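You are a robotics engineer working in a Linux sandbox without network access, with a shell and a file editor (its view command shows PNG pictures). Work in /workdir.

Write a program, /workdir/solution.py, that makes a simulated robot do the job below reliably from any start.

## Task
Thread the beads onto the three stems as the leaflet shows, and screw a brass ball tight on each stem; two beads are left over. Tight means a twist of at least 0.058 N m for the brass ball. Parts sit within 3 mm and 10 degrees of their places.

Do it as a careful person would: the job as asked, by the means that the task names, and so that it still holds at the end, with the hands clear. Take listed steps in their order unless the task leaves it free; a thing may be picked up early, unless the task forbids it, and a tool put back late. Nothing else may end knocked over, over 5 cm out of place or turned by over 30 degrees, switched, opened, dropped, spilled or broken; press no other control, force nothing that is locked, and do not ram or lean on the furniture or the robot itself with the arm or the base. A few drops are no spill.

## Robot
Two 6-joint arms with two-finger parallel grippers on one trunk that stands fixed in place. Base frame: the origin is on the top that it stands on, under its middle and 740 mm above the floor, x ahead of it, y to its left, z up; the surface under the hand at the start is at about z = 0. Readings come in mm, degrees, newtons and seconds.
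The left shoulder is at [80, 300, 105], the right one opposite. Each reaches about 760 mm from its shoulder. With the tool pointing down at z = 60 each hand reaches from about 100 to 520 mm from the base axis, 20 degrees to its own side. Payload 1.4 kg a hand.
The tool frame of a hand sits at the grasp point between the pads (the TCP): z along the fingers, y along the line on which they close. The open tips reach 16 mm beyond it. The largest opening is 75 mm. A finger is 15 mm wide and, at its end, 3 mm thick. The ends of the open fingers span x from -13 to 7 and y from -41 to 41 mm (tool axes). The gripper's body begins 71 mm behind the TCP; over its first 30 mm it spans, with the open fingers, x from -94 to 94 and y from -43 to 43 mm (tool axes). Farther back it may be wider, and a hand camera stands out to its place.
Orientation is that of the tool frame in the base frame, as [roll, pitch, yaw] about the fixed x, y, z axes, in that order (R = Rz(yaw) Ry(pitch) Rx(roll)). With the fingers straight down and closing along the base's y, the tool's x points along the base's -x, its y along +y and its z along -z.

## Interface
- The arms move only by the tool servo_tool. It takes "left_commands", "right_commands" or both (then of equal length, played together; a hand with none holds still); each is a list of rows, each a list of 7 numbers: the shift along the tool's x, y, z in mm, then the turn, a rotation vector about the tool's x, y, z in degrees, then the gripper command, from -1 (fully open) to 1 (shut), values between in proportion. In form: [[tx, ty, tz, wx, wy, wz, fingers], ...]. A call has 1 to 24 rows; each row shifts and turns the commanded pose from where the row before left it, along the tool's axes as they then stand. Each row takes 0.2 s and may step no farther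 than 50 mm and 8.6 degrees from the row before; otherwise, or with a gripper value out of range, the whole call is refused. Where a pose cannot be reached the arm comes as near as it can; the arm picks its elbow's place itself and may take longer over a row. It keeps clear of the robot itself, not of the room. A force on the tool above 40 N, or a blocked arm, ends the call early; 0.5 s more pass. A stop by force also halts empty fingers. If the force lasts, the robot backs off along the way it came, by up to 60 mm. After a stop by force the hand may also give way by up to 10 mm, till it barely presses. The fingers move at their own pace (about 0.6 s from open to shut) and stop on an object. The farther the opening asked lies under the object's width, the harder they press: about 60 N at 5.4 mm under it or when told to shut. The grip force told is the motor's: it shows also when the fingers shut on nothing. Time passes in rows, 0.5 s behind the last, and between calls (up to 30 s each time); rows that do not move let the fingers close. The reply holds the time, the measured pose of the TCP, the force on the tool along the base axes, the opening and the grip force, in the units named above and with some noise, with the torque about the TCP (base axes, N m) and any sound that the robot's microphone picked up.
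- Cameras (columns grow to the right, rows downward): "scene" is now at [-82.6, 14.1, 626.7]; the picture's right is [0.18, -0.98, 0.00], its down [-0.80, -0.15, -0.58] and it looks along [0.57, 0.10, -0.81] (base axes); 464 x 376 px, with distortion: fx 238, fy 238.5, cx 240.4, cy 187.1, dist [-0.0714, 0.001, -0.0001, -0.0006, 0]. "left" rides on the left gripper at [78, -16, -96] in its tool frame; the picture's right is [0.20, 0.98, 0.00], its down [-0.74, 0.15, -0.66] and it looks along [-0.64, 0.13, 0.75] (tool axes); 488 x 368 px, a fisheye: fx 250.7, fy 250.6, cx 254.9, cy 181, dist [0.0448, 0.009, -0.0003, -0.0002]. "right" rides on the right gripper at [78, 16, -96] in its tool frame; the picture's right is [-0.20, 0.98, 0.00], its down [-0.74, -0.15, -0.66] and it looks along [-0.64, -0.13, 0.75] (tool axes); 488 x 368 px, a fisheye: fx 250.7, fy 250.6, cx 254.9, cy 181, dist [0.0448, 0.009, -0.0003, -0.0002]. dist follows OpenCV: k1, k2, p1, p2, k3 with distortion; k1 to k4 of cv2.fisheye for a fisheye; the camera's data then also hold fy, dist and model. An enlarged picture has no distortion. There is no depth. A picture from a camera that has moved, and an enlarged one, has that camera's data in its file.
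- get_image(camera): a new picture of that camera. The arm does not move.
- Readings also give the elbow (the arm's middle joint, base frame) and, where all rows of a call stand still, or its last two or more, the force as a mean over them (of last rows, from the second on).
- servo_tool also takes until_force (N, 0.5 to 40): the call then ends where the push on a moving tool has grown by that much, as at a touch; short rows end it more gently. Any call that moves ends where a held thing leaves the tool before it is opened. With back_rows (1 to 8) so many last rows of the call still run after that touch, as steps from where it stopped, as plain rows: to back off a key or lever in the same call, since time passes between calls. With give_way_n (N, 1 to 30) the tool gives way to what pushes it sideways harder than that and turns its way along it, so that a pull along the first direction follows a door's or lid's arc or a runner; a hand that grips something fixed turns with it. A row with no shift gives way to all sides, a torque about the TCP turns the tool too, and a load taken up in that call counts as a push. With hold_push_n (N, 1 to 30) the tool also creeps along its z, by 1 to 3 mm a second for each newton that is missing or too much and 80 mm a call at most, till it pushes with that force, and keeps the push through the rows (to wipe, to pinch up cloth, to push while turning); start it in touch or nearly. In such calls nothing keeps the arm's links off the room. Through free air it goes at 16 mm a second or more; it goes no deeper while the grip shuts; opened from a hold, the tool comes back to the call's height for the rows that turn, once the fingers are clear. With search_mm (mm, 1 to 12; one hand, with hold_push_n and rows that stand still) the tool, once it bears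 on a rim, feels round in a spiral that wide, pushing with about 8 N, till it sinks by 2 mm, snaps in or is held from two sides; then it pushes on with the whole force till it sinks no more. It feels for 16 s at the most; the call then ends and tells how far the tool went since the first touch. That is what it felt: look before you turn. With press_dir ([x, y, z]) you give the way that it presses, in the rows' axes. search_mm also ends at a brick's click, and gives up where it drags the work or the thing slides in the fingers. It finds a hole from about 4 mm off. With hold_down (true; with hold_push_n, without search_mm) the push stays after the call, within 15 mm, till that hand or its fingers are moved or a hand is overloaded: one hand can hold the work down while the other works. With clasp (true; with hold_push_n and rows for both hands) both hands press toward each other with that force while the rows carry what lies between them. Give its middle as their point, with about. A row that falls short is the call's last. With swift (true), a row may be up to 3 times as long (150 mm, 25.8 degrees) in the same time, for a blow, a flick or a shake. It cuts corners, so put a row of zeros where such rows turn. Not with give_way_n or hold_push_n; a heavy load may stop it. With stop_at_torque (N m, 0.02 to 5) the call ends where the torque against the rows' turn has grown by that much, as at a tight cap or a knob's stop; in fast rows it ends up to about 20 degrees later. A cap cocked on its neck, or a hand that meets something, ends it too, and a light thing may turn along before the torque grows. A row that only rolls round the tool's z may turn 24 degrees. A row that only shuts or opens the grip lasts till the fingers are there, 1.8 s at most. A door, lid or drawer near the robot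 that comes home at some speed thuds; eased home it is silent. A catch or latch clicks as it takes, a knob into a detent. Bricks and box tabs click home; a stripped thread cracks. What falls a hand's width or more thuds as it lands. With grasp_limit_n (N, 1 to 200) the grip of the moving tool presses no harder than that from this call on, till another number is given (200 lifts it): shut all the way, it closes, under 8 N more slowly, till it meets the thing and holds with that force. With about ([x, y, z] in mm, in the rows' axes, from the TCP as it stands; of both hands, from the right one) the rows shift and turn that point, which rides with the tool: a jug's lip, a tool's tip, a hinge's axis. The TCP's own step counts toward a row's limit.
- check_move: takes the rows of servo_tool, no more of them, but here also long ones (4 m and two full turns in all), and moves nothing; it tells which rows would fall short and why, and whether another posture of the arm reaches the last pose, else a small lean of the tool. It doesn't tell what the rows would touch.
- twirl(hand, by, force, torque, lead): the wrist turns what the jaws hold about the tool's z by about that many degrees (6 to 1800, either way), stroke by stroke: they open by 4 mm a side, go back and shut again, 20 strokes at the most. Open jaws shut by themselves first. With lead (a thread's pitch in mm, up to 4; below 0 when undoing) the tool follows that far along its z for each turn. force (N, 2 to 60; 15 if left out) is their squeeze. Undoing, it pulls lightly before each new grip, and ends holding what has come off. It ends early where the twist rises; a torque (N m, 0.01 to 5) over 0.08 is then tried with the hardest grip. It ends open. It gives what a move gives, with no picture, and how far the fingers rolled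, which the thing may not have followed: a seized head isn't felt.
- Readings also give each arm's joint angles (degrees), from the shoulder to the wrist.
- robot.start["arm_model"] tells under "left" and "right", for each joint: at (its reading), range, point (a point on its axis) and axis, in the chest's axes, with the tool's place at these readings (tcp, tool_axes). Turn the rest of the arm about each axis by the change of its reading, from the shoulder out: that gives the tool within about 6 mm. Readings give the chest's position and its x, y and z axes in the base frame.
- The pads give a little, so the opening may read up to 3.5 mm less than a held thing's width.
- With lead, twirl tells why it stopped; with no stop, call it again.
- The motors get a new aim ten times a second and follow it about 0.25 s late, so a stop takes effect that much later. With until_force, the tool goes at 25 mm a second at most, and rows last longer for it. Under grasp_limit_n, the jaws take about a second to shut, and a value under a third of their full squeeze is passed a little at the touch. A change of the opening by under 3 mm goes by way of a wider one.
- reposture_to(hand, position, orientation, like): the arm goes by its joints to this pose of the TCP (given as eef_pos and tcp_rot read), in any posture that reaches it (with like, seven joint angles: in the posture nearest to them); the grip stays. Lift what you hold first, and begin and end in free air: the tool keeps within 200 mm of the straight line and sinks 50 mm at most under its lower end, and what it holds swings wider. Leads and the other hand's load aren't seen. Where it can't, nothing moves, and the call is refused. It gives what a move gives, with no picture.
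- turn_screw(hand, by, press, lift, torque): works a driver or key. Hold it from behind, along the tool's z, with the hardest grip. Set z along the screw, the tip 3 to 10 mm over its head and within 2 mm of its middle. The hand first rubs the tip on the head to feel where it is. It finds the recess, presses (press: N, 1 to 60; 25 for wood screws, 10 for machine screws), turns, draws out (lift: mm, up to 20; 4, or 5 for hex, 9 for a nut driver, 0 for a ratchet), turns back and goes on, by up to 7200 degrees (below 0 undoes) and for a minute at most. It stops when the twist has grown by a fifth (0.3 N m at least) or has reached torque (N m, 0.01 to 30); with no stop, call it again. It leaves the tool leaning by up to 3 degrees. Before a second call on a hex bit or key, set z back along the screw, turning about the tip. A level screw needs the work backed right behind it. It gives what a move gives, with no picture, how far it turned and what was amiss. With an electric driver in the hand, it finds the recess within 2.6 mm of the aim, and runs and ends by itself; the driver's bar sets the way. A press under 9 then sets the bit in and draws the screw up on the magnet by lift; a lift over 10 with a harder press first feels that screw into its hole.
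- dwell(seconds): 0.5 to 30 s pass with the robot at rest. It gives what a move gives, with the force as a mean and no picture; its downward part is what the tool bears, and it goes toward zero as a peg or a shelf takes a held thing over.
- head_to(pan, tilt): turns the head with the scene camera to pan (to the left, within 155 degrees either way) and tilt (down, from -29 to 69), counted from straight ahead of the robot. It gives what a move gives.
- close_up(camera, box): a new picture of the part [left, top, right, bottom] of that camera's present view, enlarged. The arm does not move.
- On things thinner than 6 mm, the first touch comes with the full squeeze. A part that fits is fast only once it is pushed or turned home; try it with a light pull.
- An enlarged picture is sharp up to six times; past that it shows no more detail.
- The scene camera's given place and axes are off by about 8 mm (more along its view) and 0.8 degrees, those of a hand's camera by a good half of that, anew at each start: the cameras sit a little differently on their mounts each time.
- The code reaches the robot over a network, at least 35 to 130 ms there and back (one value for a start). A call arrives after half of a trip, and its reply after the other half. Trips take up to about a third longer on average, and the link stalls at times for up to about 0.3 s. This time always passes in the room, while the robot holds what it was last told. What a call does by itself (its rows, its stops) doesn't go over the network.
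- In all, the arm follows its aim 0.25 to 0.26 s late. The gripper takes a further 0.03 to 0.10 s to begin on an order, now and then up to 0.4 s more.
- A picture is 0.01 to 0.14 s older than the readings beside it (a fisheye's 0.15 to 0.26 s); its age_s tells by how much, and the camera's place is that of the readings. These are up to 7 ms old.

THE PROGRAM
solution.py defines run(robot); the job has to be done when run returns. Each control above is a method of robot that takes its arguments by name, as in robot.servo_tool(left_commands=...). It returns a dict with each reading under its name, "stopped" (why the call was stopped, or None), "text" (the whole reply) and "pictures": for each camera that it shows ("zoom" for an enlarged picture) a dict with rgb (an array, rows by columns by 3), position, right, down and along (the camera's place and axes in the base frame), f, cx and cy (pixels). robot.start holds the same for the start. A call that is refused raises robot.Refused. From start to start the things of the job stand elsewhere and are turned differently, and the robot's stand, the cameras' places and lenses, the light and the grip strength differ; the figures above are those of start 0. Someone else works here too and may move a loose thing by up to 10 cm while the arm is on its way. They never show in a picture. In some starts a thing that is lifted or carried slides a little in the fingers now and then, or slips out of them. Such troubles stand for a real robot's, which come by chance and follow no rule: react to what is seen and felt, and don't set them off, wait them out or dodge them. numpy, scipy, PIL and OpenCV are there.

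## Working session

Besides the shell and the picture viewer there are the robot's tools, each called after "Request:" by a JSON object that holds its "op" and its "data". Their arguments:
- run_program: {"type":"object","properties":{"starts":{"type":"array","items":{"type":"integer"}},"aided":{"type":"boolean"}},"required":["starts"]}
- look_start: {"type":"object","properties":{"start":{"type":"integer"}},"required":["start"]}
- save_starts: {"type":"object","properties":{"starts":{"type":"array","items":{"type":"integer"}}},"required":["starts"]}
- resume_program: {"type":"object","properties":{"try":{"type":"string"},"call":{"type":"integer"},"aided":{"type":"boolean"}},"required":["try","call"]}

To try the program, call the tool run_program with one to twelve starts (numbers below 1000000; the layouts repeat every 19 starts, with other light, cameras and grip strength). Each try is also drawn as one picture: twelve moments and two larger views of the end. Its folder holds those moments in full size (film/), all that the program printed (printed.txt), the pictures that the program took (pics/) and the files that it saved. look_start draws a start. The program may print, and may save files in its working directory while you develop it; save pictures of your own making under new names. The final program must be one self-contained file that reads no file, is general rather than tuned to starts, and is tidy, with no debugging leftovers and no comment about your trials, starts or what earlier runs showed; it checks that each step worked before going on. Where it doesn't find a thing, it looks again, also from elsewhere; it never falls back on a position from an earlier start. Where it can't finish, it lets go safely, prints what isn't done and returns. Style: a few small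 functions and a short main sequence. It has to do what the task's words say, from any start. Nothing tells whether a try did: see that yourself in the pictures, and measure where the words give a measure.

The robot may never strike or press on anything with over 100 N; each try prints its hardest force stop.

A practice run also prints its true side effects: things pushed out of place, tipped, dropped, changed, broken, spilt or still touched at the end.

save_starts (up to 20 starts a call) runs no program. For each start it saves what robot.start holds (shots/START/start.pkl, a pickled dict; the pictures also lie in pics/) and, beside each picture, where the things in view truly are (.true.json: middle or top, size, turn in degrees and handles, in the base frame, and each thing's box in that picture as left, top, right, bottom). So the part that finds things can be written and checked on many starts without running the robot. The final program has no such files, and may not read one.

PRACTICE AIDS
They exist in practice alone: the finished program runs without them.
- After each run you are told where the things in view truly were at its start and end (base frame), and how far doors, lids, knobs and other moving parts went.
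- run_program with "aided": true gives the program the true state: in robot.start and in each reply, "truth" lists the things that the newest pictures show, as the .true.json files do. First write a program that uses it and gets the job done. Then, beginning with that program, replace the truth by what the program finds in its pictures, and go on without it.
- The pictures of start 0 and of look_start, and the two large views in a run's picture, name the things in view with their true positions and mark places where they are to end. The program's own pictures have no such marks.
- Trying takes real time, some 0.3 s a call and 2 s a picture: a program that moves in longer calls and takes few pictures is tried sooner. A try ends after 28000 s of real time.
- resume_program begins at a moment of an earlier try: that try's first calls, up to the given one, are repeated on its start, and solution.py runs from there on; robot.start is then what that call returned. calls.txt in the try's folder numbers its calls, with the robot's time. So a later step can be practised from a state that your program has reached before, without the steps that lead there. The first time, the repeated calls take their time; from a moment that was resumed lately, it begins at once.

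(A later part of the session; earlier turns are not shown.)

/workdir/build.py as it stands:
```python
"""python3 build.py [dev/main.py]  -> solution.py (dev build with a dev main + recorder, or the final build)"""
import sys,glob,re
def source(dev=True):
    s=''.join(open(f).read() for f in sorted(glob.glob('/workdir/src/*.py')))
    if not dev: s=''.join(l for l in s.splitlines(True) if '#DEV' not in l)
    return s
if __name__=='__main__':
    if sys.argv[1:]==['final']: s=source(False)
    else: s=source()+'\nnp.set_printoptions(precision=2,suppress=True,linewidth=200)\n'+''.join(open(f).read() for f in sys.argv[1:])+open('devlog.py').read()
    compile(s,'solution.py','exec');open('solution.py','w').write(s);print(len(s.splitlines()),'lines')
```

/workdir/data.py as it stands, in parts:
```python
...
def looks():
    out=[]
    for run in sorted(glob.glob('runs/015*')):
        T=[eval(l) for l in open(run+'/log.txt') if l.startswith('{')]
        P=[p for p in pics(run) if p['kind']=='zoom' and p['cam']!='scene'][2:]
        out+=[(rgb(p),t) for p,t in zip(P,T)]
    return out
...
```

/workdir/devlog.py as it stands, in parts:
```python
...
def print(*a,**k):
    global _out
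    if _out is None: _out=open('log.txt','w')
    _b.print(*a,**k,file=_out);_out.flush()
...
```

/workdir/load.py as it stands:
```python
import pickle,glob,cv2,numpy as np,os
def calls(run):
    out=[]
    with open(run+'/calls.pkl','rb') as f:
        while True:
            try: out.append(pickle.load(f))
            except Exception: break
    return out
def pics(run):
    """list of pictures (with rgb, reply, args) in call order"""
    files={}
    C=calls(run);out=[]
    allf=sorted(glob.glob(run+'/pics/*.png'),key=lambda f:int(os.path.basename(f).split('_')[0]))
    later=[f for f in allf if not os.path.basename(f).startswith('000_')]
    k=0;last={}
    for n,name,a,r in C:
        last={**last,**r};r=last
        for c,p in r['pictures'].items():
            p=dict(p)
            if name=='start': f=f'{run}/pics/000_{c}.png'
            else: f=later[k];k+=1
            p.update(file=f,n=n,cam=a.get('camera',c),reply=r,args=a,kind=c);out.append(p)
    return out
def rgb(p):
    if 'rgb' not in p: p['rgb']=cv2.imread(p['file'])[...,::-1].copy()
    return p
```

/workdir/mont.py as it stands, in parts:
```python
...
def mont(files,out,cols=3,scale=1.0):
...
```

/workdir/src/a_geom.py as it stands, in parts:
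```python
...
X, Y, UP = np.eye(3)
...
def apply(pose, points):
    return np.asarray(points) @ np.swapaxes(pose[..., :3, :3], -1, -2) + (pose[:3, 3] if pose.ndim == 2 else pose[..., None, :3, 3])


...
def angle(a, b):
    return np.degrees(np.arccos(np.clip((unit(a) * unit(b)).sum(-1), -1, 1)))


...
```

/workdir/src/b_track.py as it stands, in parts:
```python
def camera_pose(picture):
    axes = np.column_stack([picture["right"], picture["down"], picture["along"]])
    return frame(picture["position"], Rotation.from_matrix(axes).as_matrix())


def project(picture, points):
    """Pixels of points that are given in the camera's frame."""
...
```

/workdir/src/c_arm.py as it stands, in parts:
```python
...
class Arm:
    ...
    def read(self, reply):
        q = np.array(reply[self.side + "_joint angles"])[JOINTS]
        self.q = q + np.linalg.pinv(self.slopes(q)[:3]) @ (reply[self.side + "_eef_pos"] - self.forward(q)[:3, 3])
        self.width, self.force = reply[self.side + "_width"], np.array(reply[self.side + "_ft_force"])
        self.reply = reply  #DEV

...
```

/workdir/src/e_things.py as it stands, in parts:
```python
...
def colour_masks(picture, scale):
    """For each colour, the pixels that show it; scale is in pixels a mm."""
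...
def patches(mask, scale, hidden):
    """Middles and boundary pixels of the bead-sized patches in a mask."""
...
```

```bash
cd /workdir && cat src/e_things.py dev/common.py data.py t_rec.py devlog.py
```

```text
# ---------------------------------------------------------------- beads and balls

def bulge(radius, height, face, n=11):
    """Profile of a bead whose side is an ellipse's arc that ends in two flat faces of radius face."""
    reach = np.degrees(np.arccos(face / radius))
    return arc(radius, height / 2 / np.sin(np.radians(reach)), -reach, reach, n)


SOLIDS = {  # convex solids about the point to grip, z along the hole
    "disc": [lathe(bulge(12.5, 11, 8.7))],
    "round": [lathe(bulge(10.5, 18, 5.4, 15))],
    "barrel": [lathe(bulge(8, 25, 5.6, 7))],
    "double-cone": [lathe([(4.6, -9.5), (11, -1.6), (11, 1.6), (4.6, 9.5)])],
    "cube": [rounded(grid(*[(-7, 7)] * 3), 1)],
    "ball": [lathe(arc(9, 9, n=19)), lathe([(6.5, -17), (6.5, -10)])],
}
POINTS = {shape: np.vstack(solids) for shape, solids in SOLIDS.items()}
BOTTOM, TOP = ({shape: side * (side * points[:, 2]).max() for shape, points in POINTS.items()} for side in (-1, 1))
BORE, COUNTERSINK = 2.7, 3.8
SHAPES_OF = {"red": ("round", "barrel", "double-cone"), "orange": ("disc", "round"), "blue": ("barrel", "cube"),
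             "yellow": ("round", "barrel", "double-cone", "ball"), "teal": ("disc", "round", "barrel", "double-cone"),
             "white": ("disc", "round", "cube")}


class Thing:
    def __init__(self, colour, shape, pose, misfit):
        self.colour, self.shape, self.pose, self.misfit = colour, shape, pose, misfit

    @property
    def centre(self):
        return self.pose[:3, 3]


def resting_turns(shape):
    """Orientations in which a thing may lie, the upright ones first."""
    if shape == "cube":
        return np.array([turn(yaw * UP) @ turn(90 * side) for side in (0 * X, X, Y) for yaw in range(0, 90, 6)])
    tilts = (83,) if shape == "ball" else range(15, 91, 15)
    return np.array([np.eye(3)] + [turn(yaw * UP) @ turn(tilt * Y) for tilt in tilts for yaw in np.arange(0, 360, 12 / np.sin(np.radians(tilt)))])


RESTING = {shape: resting_turns(shape) for shape in SOLIDS}


def colour_masks(picture, scale):
    """For each colour, the pixels that show it; scale is in pixels a mm."""
    red, green, blue = np.moveaxis(log_colours(picture, max(0.7, 0.2 * scale)), -1, 0)
    u, v = red - green, blue - green
    around = cv2.medianBlur(np.ascontiguousarray(picture["rgb"][..., 2]), min(int(55 * scale), 254) | 1)
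    warm = u > 0.42 - 0.1 * np.minimum(v + 0.5, 0)
    return {"blue": v > 0.28, "teal": (u < -0.2) & (v <= 0.28), "red": warm & (v > -0.45 * u), "orange": warm & (v <= -0.45 * u),
            "yellow": ~warm & (v < -0.6), "white": (blue > np.log(around + 12.0) + 0.2) & (np.hypot(u, v + 0.05) < 0.27)}


def patches(mask, scale, hidden):
    """Middles and boundary pixels of the bead-sized patches in a mask."""
    mask = cv2.morphologyEx(np.uint8(mask), cv2.MORPH_CLOSE, np.ones((int(1.5 * scale) | 1,) * 2))
    cv2.drawContours(mask, cv2.findContours(mask, cv2.RETR_EXTERNAL, cv2.CHAIN_APPROX_NONE)[0], -1, 1, -1)
    depth = cv2.distanceTransform(np.pad(mask, 1), cv2.DIST_L2, 5)[1:-1, 1:-1]
    outlines = cv2.findContours(mask, cv2.RETR_EXTERNAL, cv2.CHAIN_APPROX_NONE)[0]
    blind = cv2.dilate(np.pad(hidden[1:-1, 1:-1], 1, constant_values=1), np.ones((5, 5)))
    while depth.max() > 4 * scale:
        middle = np.array(np.unravel_index(depth.argmax(), depth.shape)[::-1], float)
        cv2.circle(depth, middle.astype(int), int(depth.max() + 9 * scale), 0, -1)
        edge = max(outlines, key=lambda c: cv2.pointPolygonTest(c, middle, False))[:, 0]
        edge = edge[(norm(edge - middle, axis=1) < 23 * scale) & (blind[edge[:, 1], edge[:, 0]] == 0)]
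        if len(edge) > 22 * scale:
            edge = edge[np.linspace(0, len(edge) - 1, 48).astype(int)]
            yield middle, edge + 0.5 * unit(edge - middle)


def ray(picture, pixels):
    """Directions, in the camera's frame and of unit depth, of an enlarged picture's pixels."""
    pixels = np.asarray(pixels, float)
    return np.concatenate([(pixels - [picture["cx"], picture["cy"]]) / picture["f"], np.ones_like(pixels[..., :1])], -1)


def on_plane(picture, camera, pixels, height):
    ways = ray(picture, pixels) @ camera[:3, :3].T
    return camera[:3, 3] + ways * (height - camera[2, 3]) / ways[..., 2:]


def match_outline(picture, edge, shape, turns, centre, range_sigma):
    """Lay a shape over boundary pixels in each orientation (camera frame); returns poses and misfits in mm."""
    scale = picture["f"] / centre[2]
    normals = arc(1, 1, 0, 352.5, 48)
    offsets = (edge - project(picture, centre)) / scale
    reaches = np.stack([((project(picture, apply(frame(centre, turns), s[::3])) - project(picture, centre)) @ normals.T).max(1) / scale
                        for s in SOLIDS[shape]], 1).reshape(len(turns), -1)
    normals = np.tile(normals, (len(SOLIDS[shape]), 1))
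    fit, prior = np.zeros((len(turns), 3)), np.diag([1e-3, 1e-3, 8 * (centre[2] / range_sigma / 25) ** 2])
    rows = np.arange(len(turns))[:, None]
    for softness in (4, 2, 1, 0.7, 0.7):
        gaps = ((offsets - fit[:, None, :2]) @ normals.T - reaches[:, None] * (1 + fit[:, 2:, None])).reshape(len(turns), len(edge), -1, 48)
        solid = gaps.max(-1).argmin(-1)
        side = np.take_along_axis(gaps.argmax(-1), solid[..., None], -1)[..., 0] + 48 * solid
        gaps = gaps.max(-1).min(-1)
        slopes = np.concatenate([normals[side], reaches[rows, side][..., None]], -1)
        weighted = np.swapaxes(slopes / (1 + (gaps[..., None] / softness) ** 2), 1, 2)
        fit = fit + np.linalg.solve(weighted @ slopes + prior, weighted @ gaps[..., None] - prior @ fit[..., None])[..., 0]
    misfits = 0.7 * np.sqrt(np.log1p((gaps / 0.7) ** 2).mean(1) + prior[2, 2] * fit[:, 2] ** 2 / 24)
    return frame((centre + fit * [1, 1, 0]) / (1 + fit[:, 2:]), turns), misfits


def facing(poses):
    """The same poses of beads (camera frame), with z out of the face that is turned to the camera."""
    away = (poses[..., :3, 2] * poses[..., :3, 3]).sum(-1) > 0
    return np.where(away[..., None, None], poses @ frame(rotation=turn(180 * X)), poses)


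def hole_darkness(picture, shape, poses):
    """How much darker than the face around it the place is where each pose has the bead's hole."""
    poses, brightness = facing(poses), log_colours(picture).max(-1)
    hole, face = (np.median(sample(brightness, project(picture, apply(poses, lathe([(r, TOP[shape] - z) for r in radii], 12)))), 1)
                  for radii, z in (((1, 1.8), 0.8), ((4.3, 5), 0)))
    return (face - hole) * np.clip(-3 * (poses[:, :3, 2] * unit(poses[:, :3, 3])).sum(-1), 0, 1)


def recognise(picture, camera, colour, edge, centre, turns, range_sigma):
    """What a patch may be, likeliest first; turns holds the orientations to try for each shape."""
    things = []
    for shape in turns:
        poses, misfits = match_outline(picture, edge, shape, camera[:3, :3].T @ turns[shape], apply(inv(camera), centre), range_sigma)
        if shape != "ball":
            misfits = misfits + 0.1 - 0.25 * np.tanh(hole_darkness(picture, shape, poses) / 0.3)
        misfits = misfits + 0.05 * (angle(turns[shape][:, :, 2], turns[shape][0, :, 2]) > 1)
        things.append(Thing(colour, shape, camera @ poses[misfits.argmin()], misfits.min()))
    return sorted(things, key=lambda thing: thing.misfit)
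TRUTH={}
def truth(robot,cam):
    out={}
    for t in robot.get_image(camera=cam)['truth']:
        k=t['name']
        while k in out: k+='+'
        out[k]=t
    TRUTH.update(out);return out
def line(A,goal,step=8):
    T=A.tool();n=int(norm((goal-T)[:3,3])/step)+1
    D=rotvec(goal[:3,:3]@T[:3,:3].T)
    P=np.array([frame(T[:3,3]+(goal-T)[:3,3]*s,turn(D*s)@T[:3,:3]) for s in np.linspace(0,1,n+1)[1:]])
    q,m=A.joints_for(P,A.q)
    if m.min()<0: print('LIMIT',m)
    return q
def go(A,pos,R,**k):
    q,m=A.joints_for(frame(pos,R))
    if m<0: print('LIMIT',pos,m)
    return A.follow([q],**k)
def nudge(A,goal,tol=0.6,n=4):
    for i in range(n):
        e=(goal-A.tool()[:3,3])[:2]
        print('   nudge',e)
        if norm(e)<tol: return
        J=A.slopes(A.q)[:2,3:5];q=A.q.copy();q[3:5]+=np.linalg.solve(J,e);A.follow([q])
def start_arm(robot,side,B=np.array([315.,-45,0])):
    A=Arm(robot,side);s=1 if side=='left' else -1
    robot.head_to(pan=0,tilt=-20);robot.get_image(camera='scene');robot.head_to(pan=0,tilt=58)
    o='right' if side=='left' else 'left';O=Arm(robot,o);go(O,[195,-s*534,220],leaning(-s*60,50));robot.get_image(camera=o)
    go(A,[300,s*300,220],leaning(0,40))
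    for w in (70,50):
        A.set_width(w);calibrate_mount(A)
    A.set_width(70)
    go(A,[230,s*120,225],leaning(-s*45,30))
    T=truth(robot,side)
    base=frame(B)
    for i,(az,d,z,lean) in enumerate(((50,120,200,25),(75,170,130,35),(20,100,210,20),(45,20,200,25))):
        go(A,B+[-d*np.cos(np.radians(az)),s*d*np.sin(np.radians(az)),z],leaning(-s*az,lean),rest=2)
        calibrate_on_base(A,base,(70,25,8,3,2) if i==0 else (20,8,3,2))
    print(A.errors)
    return A,B
def extra(r): return [l for l in r['text'].splitlines() if not l.startswith(('left_','right_','chest','head','time')) and 'joints allow' not in l]
def pick(robot,A,name,yaw,lean,point,limit,width,c=None):
    c=np.array(TRUTH[name]['centre']) if c is None else c;R=leaning(yaw,lean);G=frame(c-R@point,R)
    go(A,[*(G[:2,3]-R[:2,2]*30),200],leaning(yaw,max(lean,25)))
    A.set_width(width)
    go(A,G[:3,3]-R[:,2]*20+30*UP,R,rest=2)
    hand_picture(A,[c],22)
    A.follow(line(A,G),pace=10);print('at grasp',A.tool()[:3,3]-G[:3,3],A.force,extra(A.reply))
    print(A.set_width(0,grasp_limit_n=limit),A.width,A.reply[A.side+'_grip_force'],A.force,A.reply['time'])
    print(A.follow(line(A,shifted(A.tool(),30*UP)),pace=10),A.width,A.force)
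    hand_picture(A,[apply(A.tool(),point)],22)
    go(A,[*(G[:2,3]-R[:2,2]*30),200],leaning(yaw,max(lean,25)))
def nearest(robot,A,kind,at):
    T=[t for k,t in truth(robot,A.side).items() if kind in k]
    return min(T,key=lambda t:norm(np.array(t['centre'])-at)) if T else None

def scene_zoom(robot,points,margin):
    p=robot.close_up(camera='scene',box=[200,150,260,200])['pictures']['zoom'] if 'scene' not in TRUTH else TRUTH['scene']
    TRUTH['scene']=p
    return close_up(robot,'scene',robot.start['pictures']['scene'],apply(inv(camera_pose(p)),rounded(points,margin)))
from load import *
from mont import mont
import build,time,sys
exec(build.source());np.set_printoptions(precision=2,suppress=True,linewidth=200)
def looks():
    out=[]
    for run in sorted(glob.glob('runs/015*')):
        T=[eval(l) for l in open(run+'/log.txt') if l.startswith('{')]
        P=[p for p in pics(run) if p['kind']=='zoom' and p['cam']!='scene'][2:]
        out+=[(rgb(p),t) for p,t in zip(P,T)]
    return out
def tiles(run): return [rgb(p) for p in pics(run) if p['kind']=='zoom' and p['cam']=='scene']
exec(open('data.py').read())
def draw(im,p,C,th,col=(0,255,0)):
    T=inv(C)@th.pose
    for s in SOLIDS[th.shape]+([lathe([(BORE,TOP[th.shape])])] if th.shape!='ball' else []):
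        cv2.polylines(im,[np.int32(cv2.convexHull(np.float32(project(p,apply(facing(T) if th.shape!='ball' else T,s))))*16)],True,col,1,cv2.LINE_AA,4)
def first(p,t):
    C=camera_pose(p);c=np.array(t['centre']);cc=apply(inv(C),c);scale=p['f']/cc[2]
    colour=t['name'].split()[0].replace('brass','yellow')
    P=list(patches(colour_masks(p,scale)[colour],scale,np.zeros(p['rgb'].shape[:2],np.uint8)))
    if not P: return
    m,e=min(P,key=lambda x:norm(x[0]-project(p,cc)))
    return C,e,recognise(p,C,colour,e,on_plane(p,C,m,c[2]),{s:RESTING[s] for s in SHAPES_OF[colour]},10)
if __name__=='__main__':
  V=[];t0=time.time();OUT=[]
  for i,(p,t) in enumerate(looks()):
    r=first(p,t);im=p['rgb'][...,::-1].copy()
    if r is None: print(i,'none',t['name']);continue
    C,e,R=r;th=R[0];tilt=angle(th.pose[:3,2],UP);tt=min(t['tilt'],180-t['tilt'])
    if th.shape not in t['name'] or abs(min(tilt,180-tilt)-tt)>8 or th.misfit>0.35 or R[1].misfit-th.misfit<0.12 or tt: print(i,t['name'],t['tilt'],[(x.shape,round(x.misfit,2),round(angle(x.pose[:3,2],UP))) for x in R])
    draw(im,p,C,th)
    for u in e: cv2.circle(im,u.astype(int),1,(255,0,255),-1)
    u=np.clip(e.mean(0).astype(int),100,388);im=im[u[1]-100:u[1]+100,u[0]-100:u[0]+100].copy();cv2.putText(im,str(i),(3,14),0,.5,(255,255,255),1);V.append(im);OUT.append((i,th.shape,inv(C)@th.pose))
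  print(time.time()-t0);mont(V,'v/a.png',11,0.8);pickle.dump(OUT,open('first.pkl','wb'))
# ---- practice-only recording wrapper ----
import builtins as _b, pickle as _pk, time as _t, traceback as _tb
_out=None
def print(*a,**k):
    global _out
    if _out is None: _out=open('log.txt','w')
    _b.print(*a,**k,file=_out);_out.flush()
class _Rec:
    def __init__(s,r):
        s._r=r;s.start=r.start;s.Refused=r.Refused;s.n=0;s.f=open('calls.pkl','wb');s._put('start',{},r.start)
    def _put(s,name,k,r):
        d={a:b for a,b in r.items() if a!='pictures'}
        d['pictures']={c:{a:b for a,b in p.items() if a!='rgb'} for c,p in r.get('pictures',{}).items()}
        _pk.dump((s.n,name,k,d),s.f);s.f.flush()
    def __getattr__(s,name):
        f=getattr(s._r,name)
        def g(**k):
            r=f(**k);s.n+=1;s._put(name,k,r);return r
        return g
_run=run
def run(robot):
    global REC
    t=_t.time();REC=_Rec(robot)
    try: _run(REC)
    except Exception: print(_tb.format_exc());_b.print(_tb.format_exc()[-600:])
    _b.print('real s',round(_t.time()-t),_t.strftime('%H:%M:%S'))
```

```bash
cd /workdir && cat load.py mont.py && cat dev/e5.py && sed -i 's/    r=first(p,t);im=/    if i in (21,22,23): continue\n    r=first(p,t);im=/' t_rec.py && python3 t_rec.py
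```

```text
import pickle,glob,cv2,numpy as np,os
def calls(run):
    out=[]
    with open(run+'/calls.pkl','rb') as f:
        while True:
            try: out.append(pickle.load(f))
            except Exception: break
    return out
def pics(run):
    """list of pictures (with rgb, reply, args) in call order"""
    files={}
    C=calls(run);out=[]
    allf=sorted(glob.glob(run+'/pics/*.png'),key=lambda f:int(os.path.basename(f).split('_')[0]))
    later=[f for f in allf if not os.path.basename(f).startswith('000_')]
    k=0;last={}
    for n,name,a,r in C:
        last={**last,**r};r=last
        for c,p in r['pictures'].items():
            p=dict(p)
            if name=='start': f=f'{run}/pics/000_{c}.png'
            else: f=later[k];k+=1
            p.update(file=f,n=n,cam=a.get('camera',c),reply=r,args=a,kind=c);out.append(p)
    return out
def rgb(p):
    if 'rgb' not in p: p['rgb']=cv2.imread(p['file'])[...,::-1].copy()
    return p
import sys,cv2,numpy as np
def mont(files,out,cols=3,scale=1.0):
    ims=[cv2.imread(f) if isinstance(f,str) else f for f in files]
    if scale!=1: ims=[cv2.resize(i,None,fx=scale,fy=scale,interpolation=cv2.INTER_CUBIC if scale>1 else cv2.INTER_AREA) for i in ims]
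    h=max(i.shape[0] for i in ims);w=max(i.shape[1] for i in ims)
    rows=(len(ims)+cols-1)//cols
    M=np.zeros((rows*h,cols*w,3),np.uint8)
    for k,i in enumerate(ims):
        M[k//cols*h:k//cols*h+i.shape[0],k%cols*w:k%cols*w+i.shape[1]]=i
        if isinstance(files[k],str): cv2.putText(M,files[k].split('/')[-1][:-4],(k%cols*w+3,k//cols*h+14),0,0.45,(255,0,255),1)
    cv2.imwrite(out,M)
if __name__=='__main__':
    mont(sys.argv[4:],sys.argv[1],int(sys.argv[2]),float(sys.argv[3]))
def run(robot):
    TRUTH.update({t['name']:t for t in robot.start['truth']})
    arms=[Arm(robot,s) for s in('left','right')]
    robot.head_to(pan=0,tilt=58)
    for A,s in zip(arms,(1,-1)):
        go(A,[330,s*320,200],leaning(0,25));go(A,[195,s*534,220],leaning(s*60,40))
        A.set_width(70);calibrate_mount(A);robot.get_image(camera=A.side)
    r=robot.get_image(camera='scene');p=r['pictures']['scene'];C=inv(camera_pose(p))
    for x in (190,400):
        for y in (330,0,-330):
            close_up(robot,'scene',p,apply(C,grid((x-125,x+125),(y-185,y+185),[10])))
    for A,s in zip(arms,(1,-1)):
        A.set_width(45);go(A,[300,s*320,220],leaning(0,25))
        things=[t for t in r['truth'] if s*t['centre'][1]>0 and 'base' not in t['name']]
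        for t in sorted(things,key=lambda t:-abs(t['centre'][1])):
            c=np.array(t['centre']);d=c-A.points[0];az=np.degrees(np.arctan2(d[1],d[0]))
            R=leaning(az,25 if norm(d[:2])>230 else 5)
            q,m=A.joints_for(frame(c-R@[0,0,40]+130*UP,R))
            if m<2:
                R=leaning(az,38);q,m=A.joints_for(frame(c-R@[0,0,40]+130*UP,R))
            if m<2 or norm(d[:2])<170: continue
            A.follow([q])
            low=abs(c[1]+45)>270 
            if low: go(A,c-R@[0,0,40]+30*UP,R)
            print(t);hand_picture(A,[c],35)
            if low: A.follow([q])
        go(A,[300,s*320,220],leaning(0,25))
0 red round bead 0 [('round', np.float64(0.02), 0), ('double-cone', np.float64(0.05), 15), ('barrel', np.float64(0.31), 30)]
2 white cube bead 90 [('disc', np.float64(0.76), 60), ('cube', np.float64(0.85), 0), ('round', np.float64(0.88), 45)]
3 blue cube bead 0 [('cube', np.float64(0.46), 0), ('barrel', np.float64(0.68), 30)]
5 yellow double-cone bead 0 [('double-cone', np.float64(0.26), 0), ('round', np.float64(0.27), 0), ('ball', np.float64(0.44), 83), ('barrel', np.float64(0.48), 15)]
6 red double-cone bead 0 [('double-cone', np.float64(0.25), 0), ('round', np.float64(0.26), 0), ('barrel', np.float64(0.56), 15)]
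7 teal round bead 0 [('round', np.float64(0.02), 0), ('disc', np.float64(0.06), 15), ('double-cone', np.float64(0.07), 15), ('barrel', np.float64(0.4), 15)]
8 brass ball 0 [('ball', np.float64(0.54), 0), ('double-cone', np.float64(0.74), 75), ('round', np.float64(0.79), 30), ('barrel', np.float64(0.83), 15)]
11 white round bead 0 [('disc', np.float64(0.13), 15), ('round', np.float64(0.17), 0), ('cube', np.float64(0.3), 0)]
12 yellow round bead 0 [('round', np.float64(0.05), 0), ('double-cone', np.float64(0.11), 15), ('ball', np.float64(0.25), 83), ('barrel', np.float64(0.41), 30)]
17 white cube bead 0 [('disc', np.float64(0.55), 15), ('round', np.float64(0.59), 45), ('cube', np.float64(0.84), 0)]
18 yellow double-cone bead 0 [('round', np.float64(0.23), 0), ('double-cone', np.float64(0.27), 15), ('ball', np.float64(0.41), 83), ('barrel', np.float64(0.57), 45)]
20 red double-cone bead 0 [('double-cone', np.float64(0.27), 0), ('round', np.float64(0.29), 0), ('barrel', np.float64(0.52), 15)]
25 yellow barrel bead 0 [('barrel', np.float64(0.35), 0), ('ball', np.float64(0.55), 0), ('round', np.float64(0.75), 0), ('double-cone', np.float64(0.83), 0)]
26 teal barrel bead 0 [('barrel', np.float64(0.31), 0), ('disc', np.float64(0.39), 45), ('round', np.float64(0.4), 0), ('double-cone', np.float64(0.42), 0)]
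27 white round bead 0 [('disc', np.float64(0.1), 15), ('round', np.float64(0.23), 0), ('cube', np.float64(0.33), 0)]
28 yellow round bead 0 [('round', np.float64(0.05), 0), ('double-cone', np.float64(0.1), 15), ('ball', np.float64(0.21), 83), ('barrel', np.float64(0.34), 30)]
29 blue barrel bead 0 [('barrel', np.float64(0.33), 15), ('cube', np.float64(0.57), 0)]
32 white cube bead 90 [('cube', np.float64(0.64), 0), ('round', np.float64(0.7), 75), ('disc', np.float64(0.71), 0)]
33 yellow double-cone bead 0 [('double-cone', np.float64(0.2), 0), ('round', np.float64(0.26), 0), ('ball', np.float64(0.4), 83), ('barrel', np.float64(0.55), 30)]
34 blue cube bead 0 [('cube', np.float64(0.42), 0), ('barrel', np.float64(0.69), 15)]
35 red double-cone bead 0 [('double-cone', np.float64(0.22), 0), ('round', np.float64(0.26), 0), ('barrel', np.float64(0.52), 15)]
36 brass ball 0 [('ball', np.float64(0.43), 0), ('round', np.float64(0.71), 90), ('barrel', np.float64(0.74), 45), ('double-cone', np.float64(0.74), 45)]
39 white round bead 0 [('disc', np.float64(0.11), 15), ('round', np.float64(0.25), 0), ('cube', np.float64(0.33), 0)]
41 blue barrel bead 0 [('barrel', np.float64(0.45), 15), ('cube', np.float64(0.61), 0)]
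43 teal round bead 0 [('round', np.float64(0.35), 0), ('double-cone', np.float64(0.43), 15), ('disc', np.float64(0.5), 0), ('barrel', np.float64(0.55), 15)]
44 red round bead 0 [('round', np.float64(0.04), 0), ('double-cone', np.float64(0.09), 15), ('barrel', np.float64(0.34), 15)]
47 blue cube bead 0 [('cube', np.float64(0.39), 0), ('barrel', np.float64(0.64), 15)]
48 orange disc bead 52 [('disc', np.float64(0.47), 60), ('round', np.float64(0.57), 45)]
49 yellow double-cone bead 0 [('double-cone', np.float64(0.23), 0), ('round', np.float64(0.27), 0), ('ball', np.float64(0.4), 83), ('barrel', np.float64(0.58), 30)]
50 red double-cone bead 0 [('double-cone', np.float64(0.24), 0), ('round', np.float64(0.27), 0), ('barrel', np.float64(0.53), 15)]
51 yellow barrel bead 87 [('barrel', np.float64(0.53), 75), ('ball', np.float64(0.62), 83), ('double-cone', np.float64(0.9), 75), ('round', np.float64(0.94), 75)]
54 yellow round bead 0 [('round', np.float64(-0.06), 0), ('double-cone', np.float64(0.01), 15), ('ball', np.float64(0.14), 83), ('barrel', np.float64(0.3), 15)]
57 blue barrel bead 0 [('barrel', np.float64(0.28), 15), ('cube', np.float64(0.53), 0)]
58 teal round bead 0 [('round', np.float64(0.09), 0), ('double-cone', np.float64(0.15), 15), ('disc', np.float64(0.22), 0), ('barrel', np.float64(0.4), 15)]
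63 yellow double-cone bead 0 [('double-cone', np.float64(0.2), 0), ('round', np.float64(0.25), 0), ('ball', np.float64(0.37), 83), ('barrel', np.float64(0.58), 30)]
64 blue cube bead 0 [('cube', np.float64(0.43), 0), ('barrel', np.float64(0.65), 15)]
65 red double-cone bead 0 [('double-cone', np.float64(0.25), 0), ('round', np.float64(0.28), 0), ('barrel', np.float64(0.59), 15)]
68 teal barrel bead 0 [('barrel', np.float64(0.03), 30), ('disc', np.float64(0.04), 0), ('round', np.float64(0.04), 75), ('double-cone', np.float64(0.05), 60)]
70 yellow round bead 0 [('round', np.float64(-0.05), 0), ('double-cone', np.float64(0.01), 15), ('ball', np.float64(0.14), 83), ('barrel', np.float64(0.23), 15)]
72 teal round bead 136 [('round', np.float64(0.13), 45), ('disc', np.float64(0.35), 30), ('double-cone', np.float64(0.37), 45), ('barrel', np.float64(0.51), 15)]
76 white cube bead 0 [('cube', np.float64(0.38), 0), ('disc', np.float64(0.57), 0), ('round', np.float64(0.6), 30)]
77 red round bead 0 [('round', np.float64(-0.06), 0), ('double-cone', np.float64(-0.0), 15), ('barrel', np.float64(0.25), 15)]
79 yellow double-cone bead 0 [('round', np.float64(0.19), 0), ('double-cone', np.float64(0.2), 0), ('ball', np.float64(0.35), 83), ('barrel', np.float64(0.47), 15)]
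81 blue cube bead 0 [('cube', np.float64(0.5), 0), ('barrel', np.float64(0.71), 15)]
84 white round bead 0 [('disc', np.float64(0.26), 0), ('round', np.float64(0.28), 15), ('cube', np.float64(0.34), 0)]
88 red double-cone bead 0 [('double-cone', np.float64(0.28), 0), ('round', np.float64(0.33), 0), ('barrel', np.float64(0.59), 15)]
6.772403001785278
```

View /workdir/start0/pics/000_scene.png

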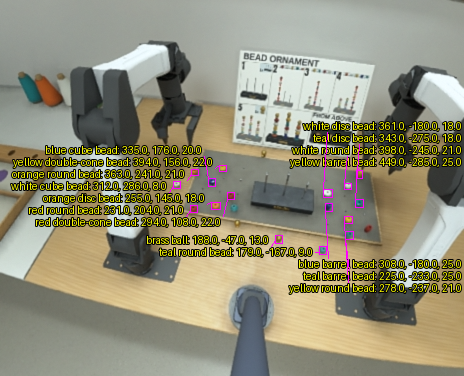

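View /workdir/v/a.png

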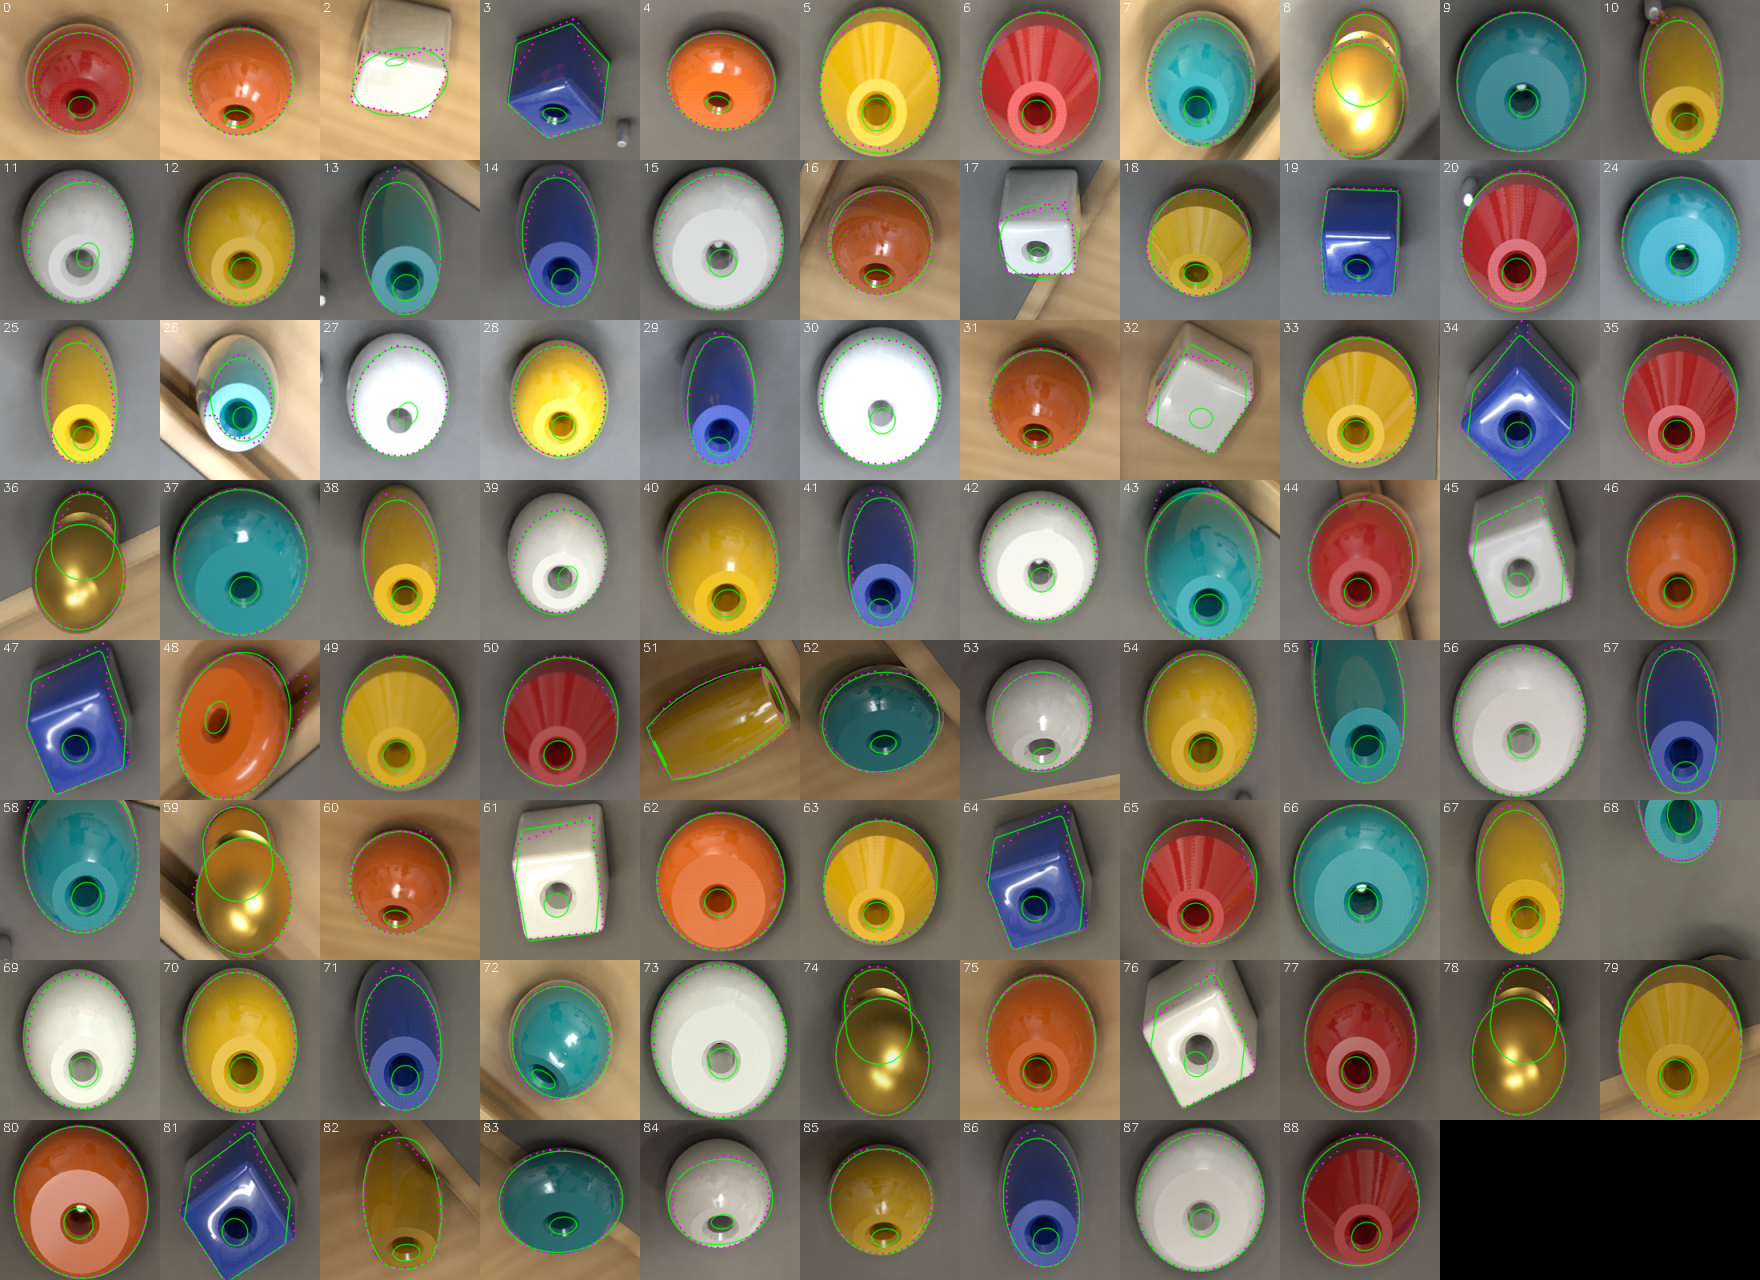

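```bash
cd /workdir && cat > t_big.py <<'EOF'
exec(open('data.py').read())
L=looks();V=[]
for i in map(int,sys.argv[1:]):
    p,t=L[i];C=camera_pose(p);im=p['rgb'][...,::-1]
    colour=t['name'].split()[0].replace('brass','yellow');cc=apply(inv(C),t['centre']);scale=p['f']/cc[2]
    P=list(patches(colour_masks(p,scale)[colour],scale,np.zeros(p['rgb'].shape[:2],np.uint8)))
    m,e=min(P,key=lambda x:norm(x[0]-project(p,cc)))
    u=np.clip(e.mean(0).astype(int),110,378);V.append(im[u[1]-110:u[1]+110,u[0]-110:u[0]+110].copy());print(i,t['name'],t['size'],round(scale,1),p['rgb'].shape,angle(-(C[:3,3]-t['centre']),-UP))
mont(V,'v/a.png',4,2)
EOF
python3 t_big.py 51 48 3 19 59 74 6 72 52 83 80 16
```

```text
51 yellow barrel bead [16.0, 16.0, 25.0] 6.1 (488, 488, 3) 47.988175209811985
48 orange disc bead [25.0, 25.0, 11.0] 6.2 (488, 488, 3) 31.43653450871268
3 blue cube bead [16.0, 16.0, 16.0] 6.6 (488, 488, 3) 49.88667128569829
19 blue cube bead [16.0, 16.0, 16.0] 5.9 (488, 488, 3) 38.00765969246903
59 brass ball [18.0, 18.0, 26.0] 6.4 (488, 488, 3) 30.767891020654236
74 brass ball [18.0, 18.0, 26.0] 6.4 (488, 488, 3) 31.29783690924404
6 red double-cone bead [22.0, 22.0, 19.0] 7.3 (488, 488, 3) 24.89062873338535
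72 teal round bead [21.0, 21.0, 18.0] 5.8 (488, 488, 3) 19.830732051971136
52 teal disc bead [25.0, 25.0, 11.0] 6.0 (488, 488, 3) 47.33879101877249
83 teal disc bead [25.0, 25.0, 11.0] 6.6 (488, 488, 3) 47.8525797454141
80 orange disc bead [25.0, 25.0, 11.0] 6.4 (488, 488, 3) 30.854568923656018
16 orange round bead [21.0, 21.0, 18.0] 6.3 (488, 488, 3) 48.116148802900945
```

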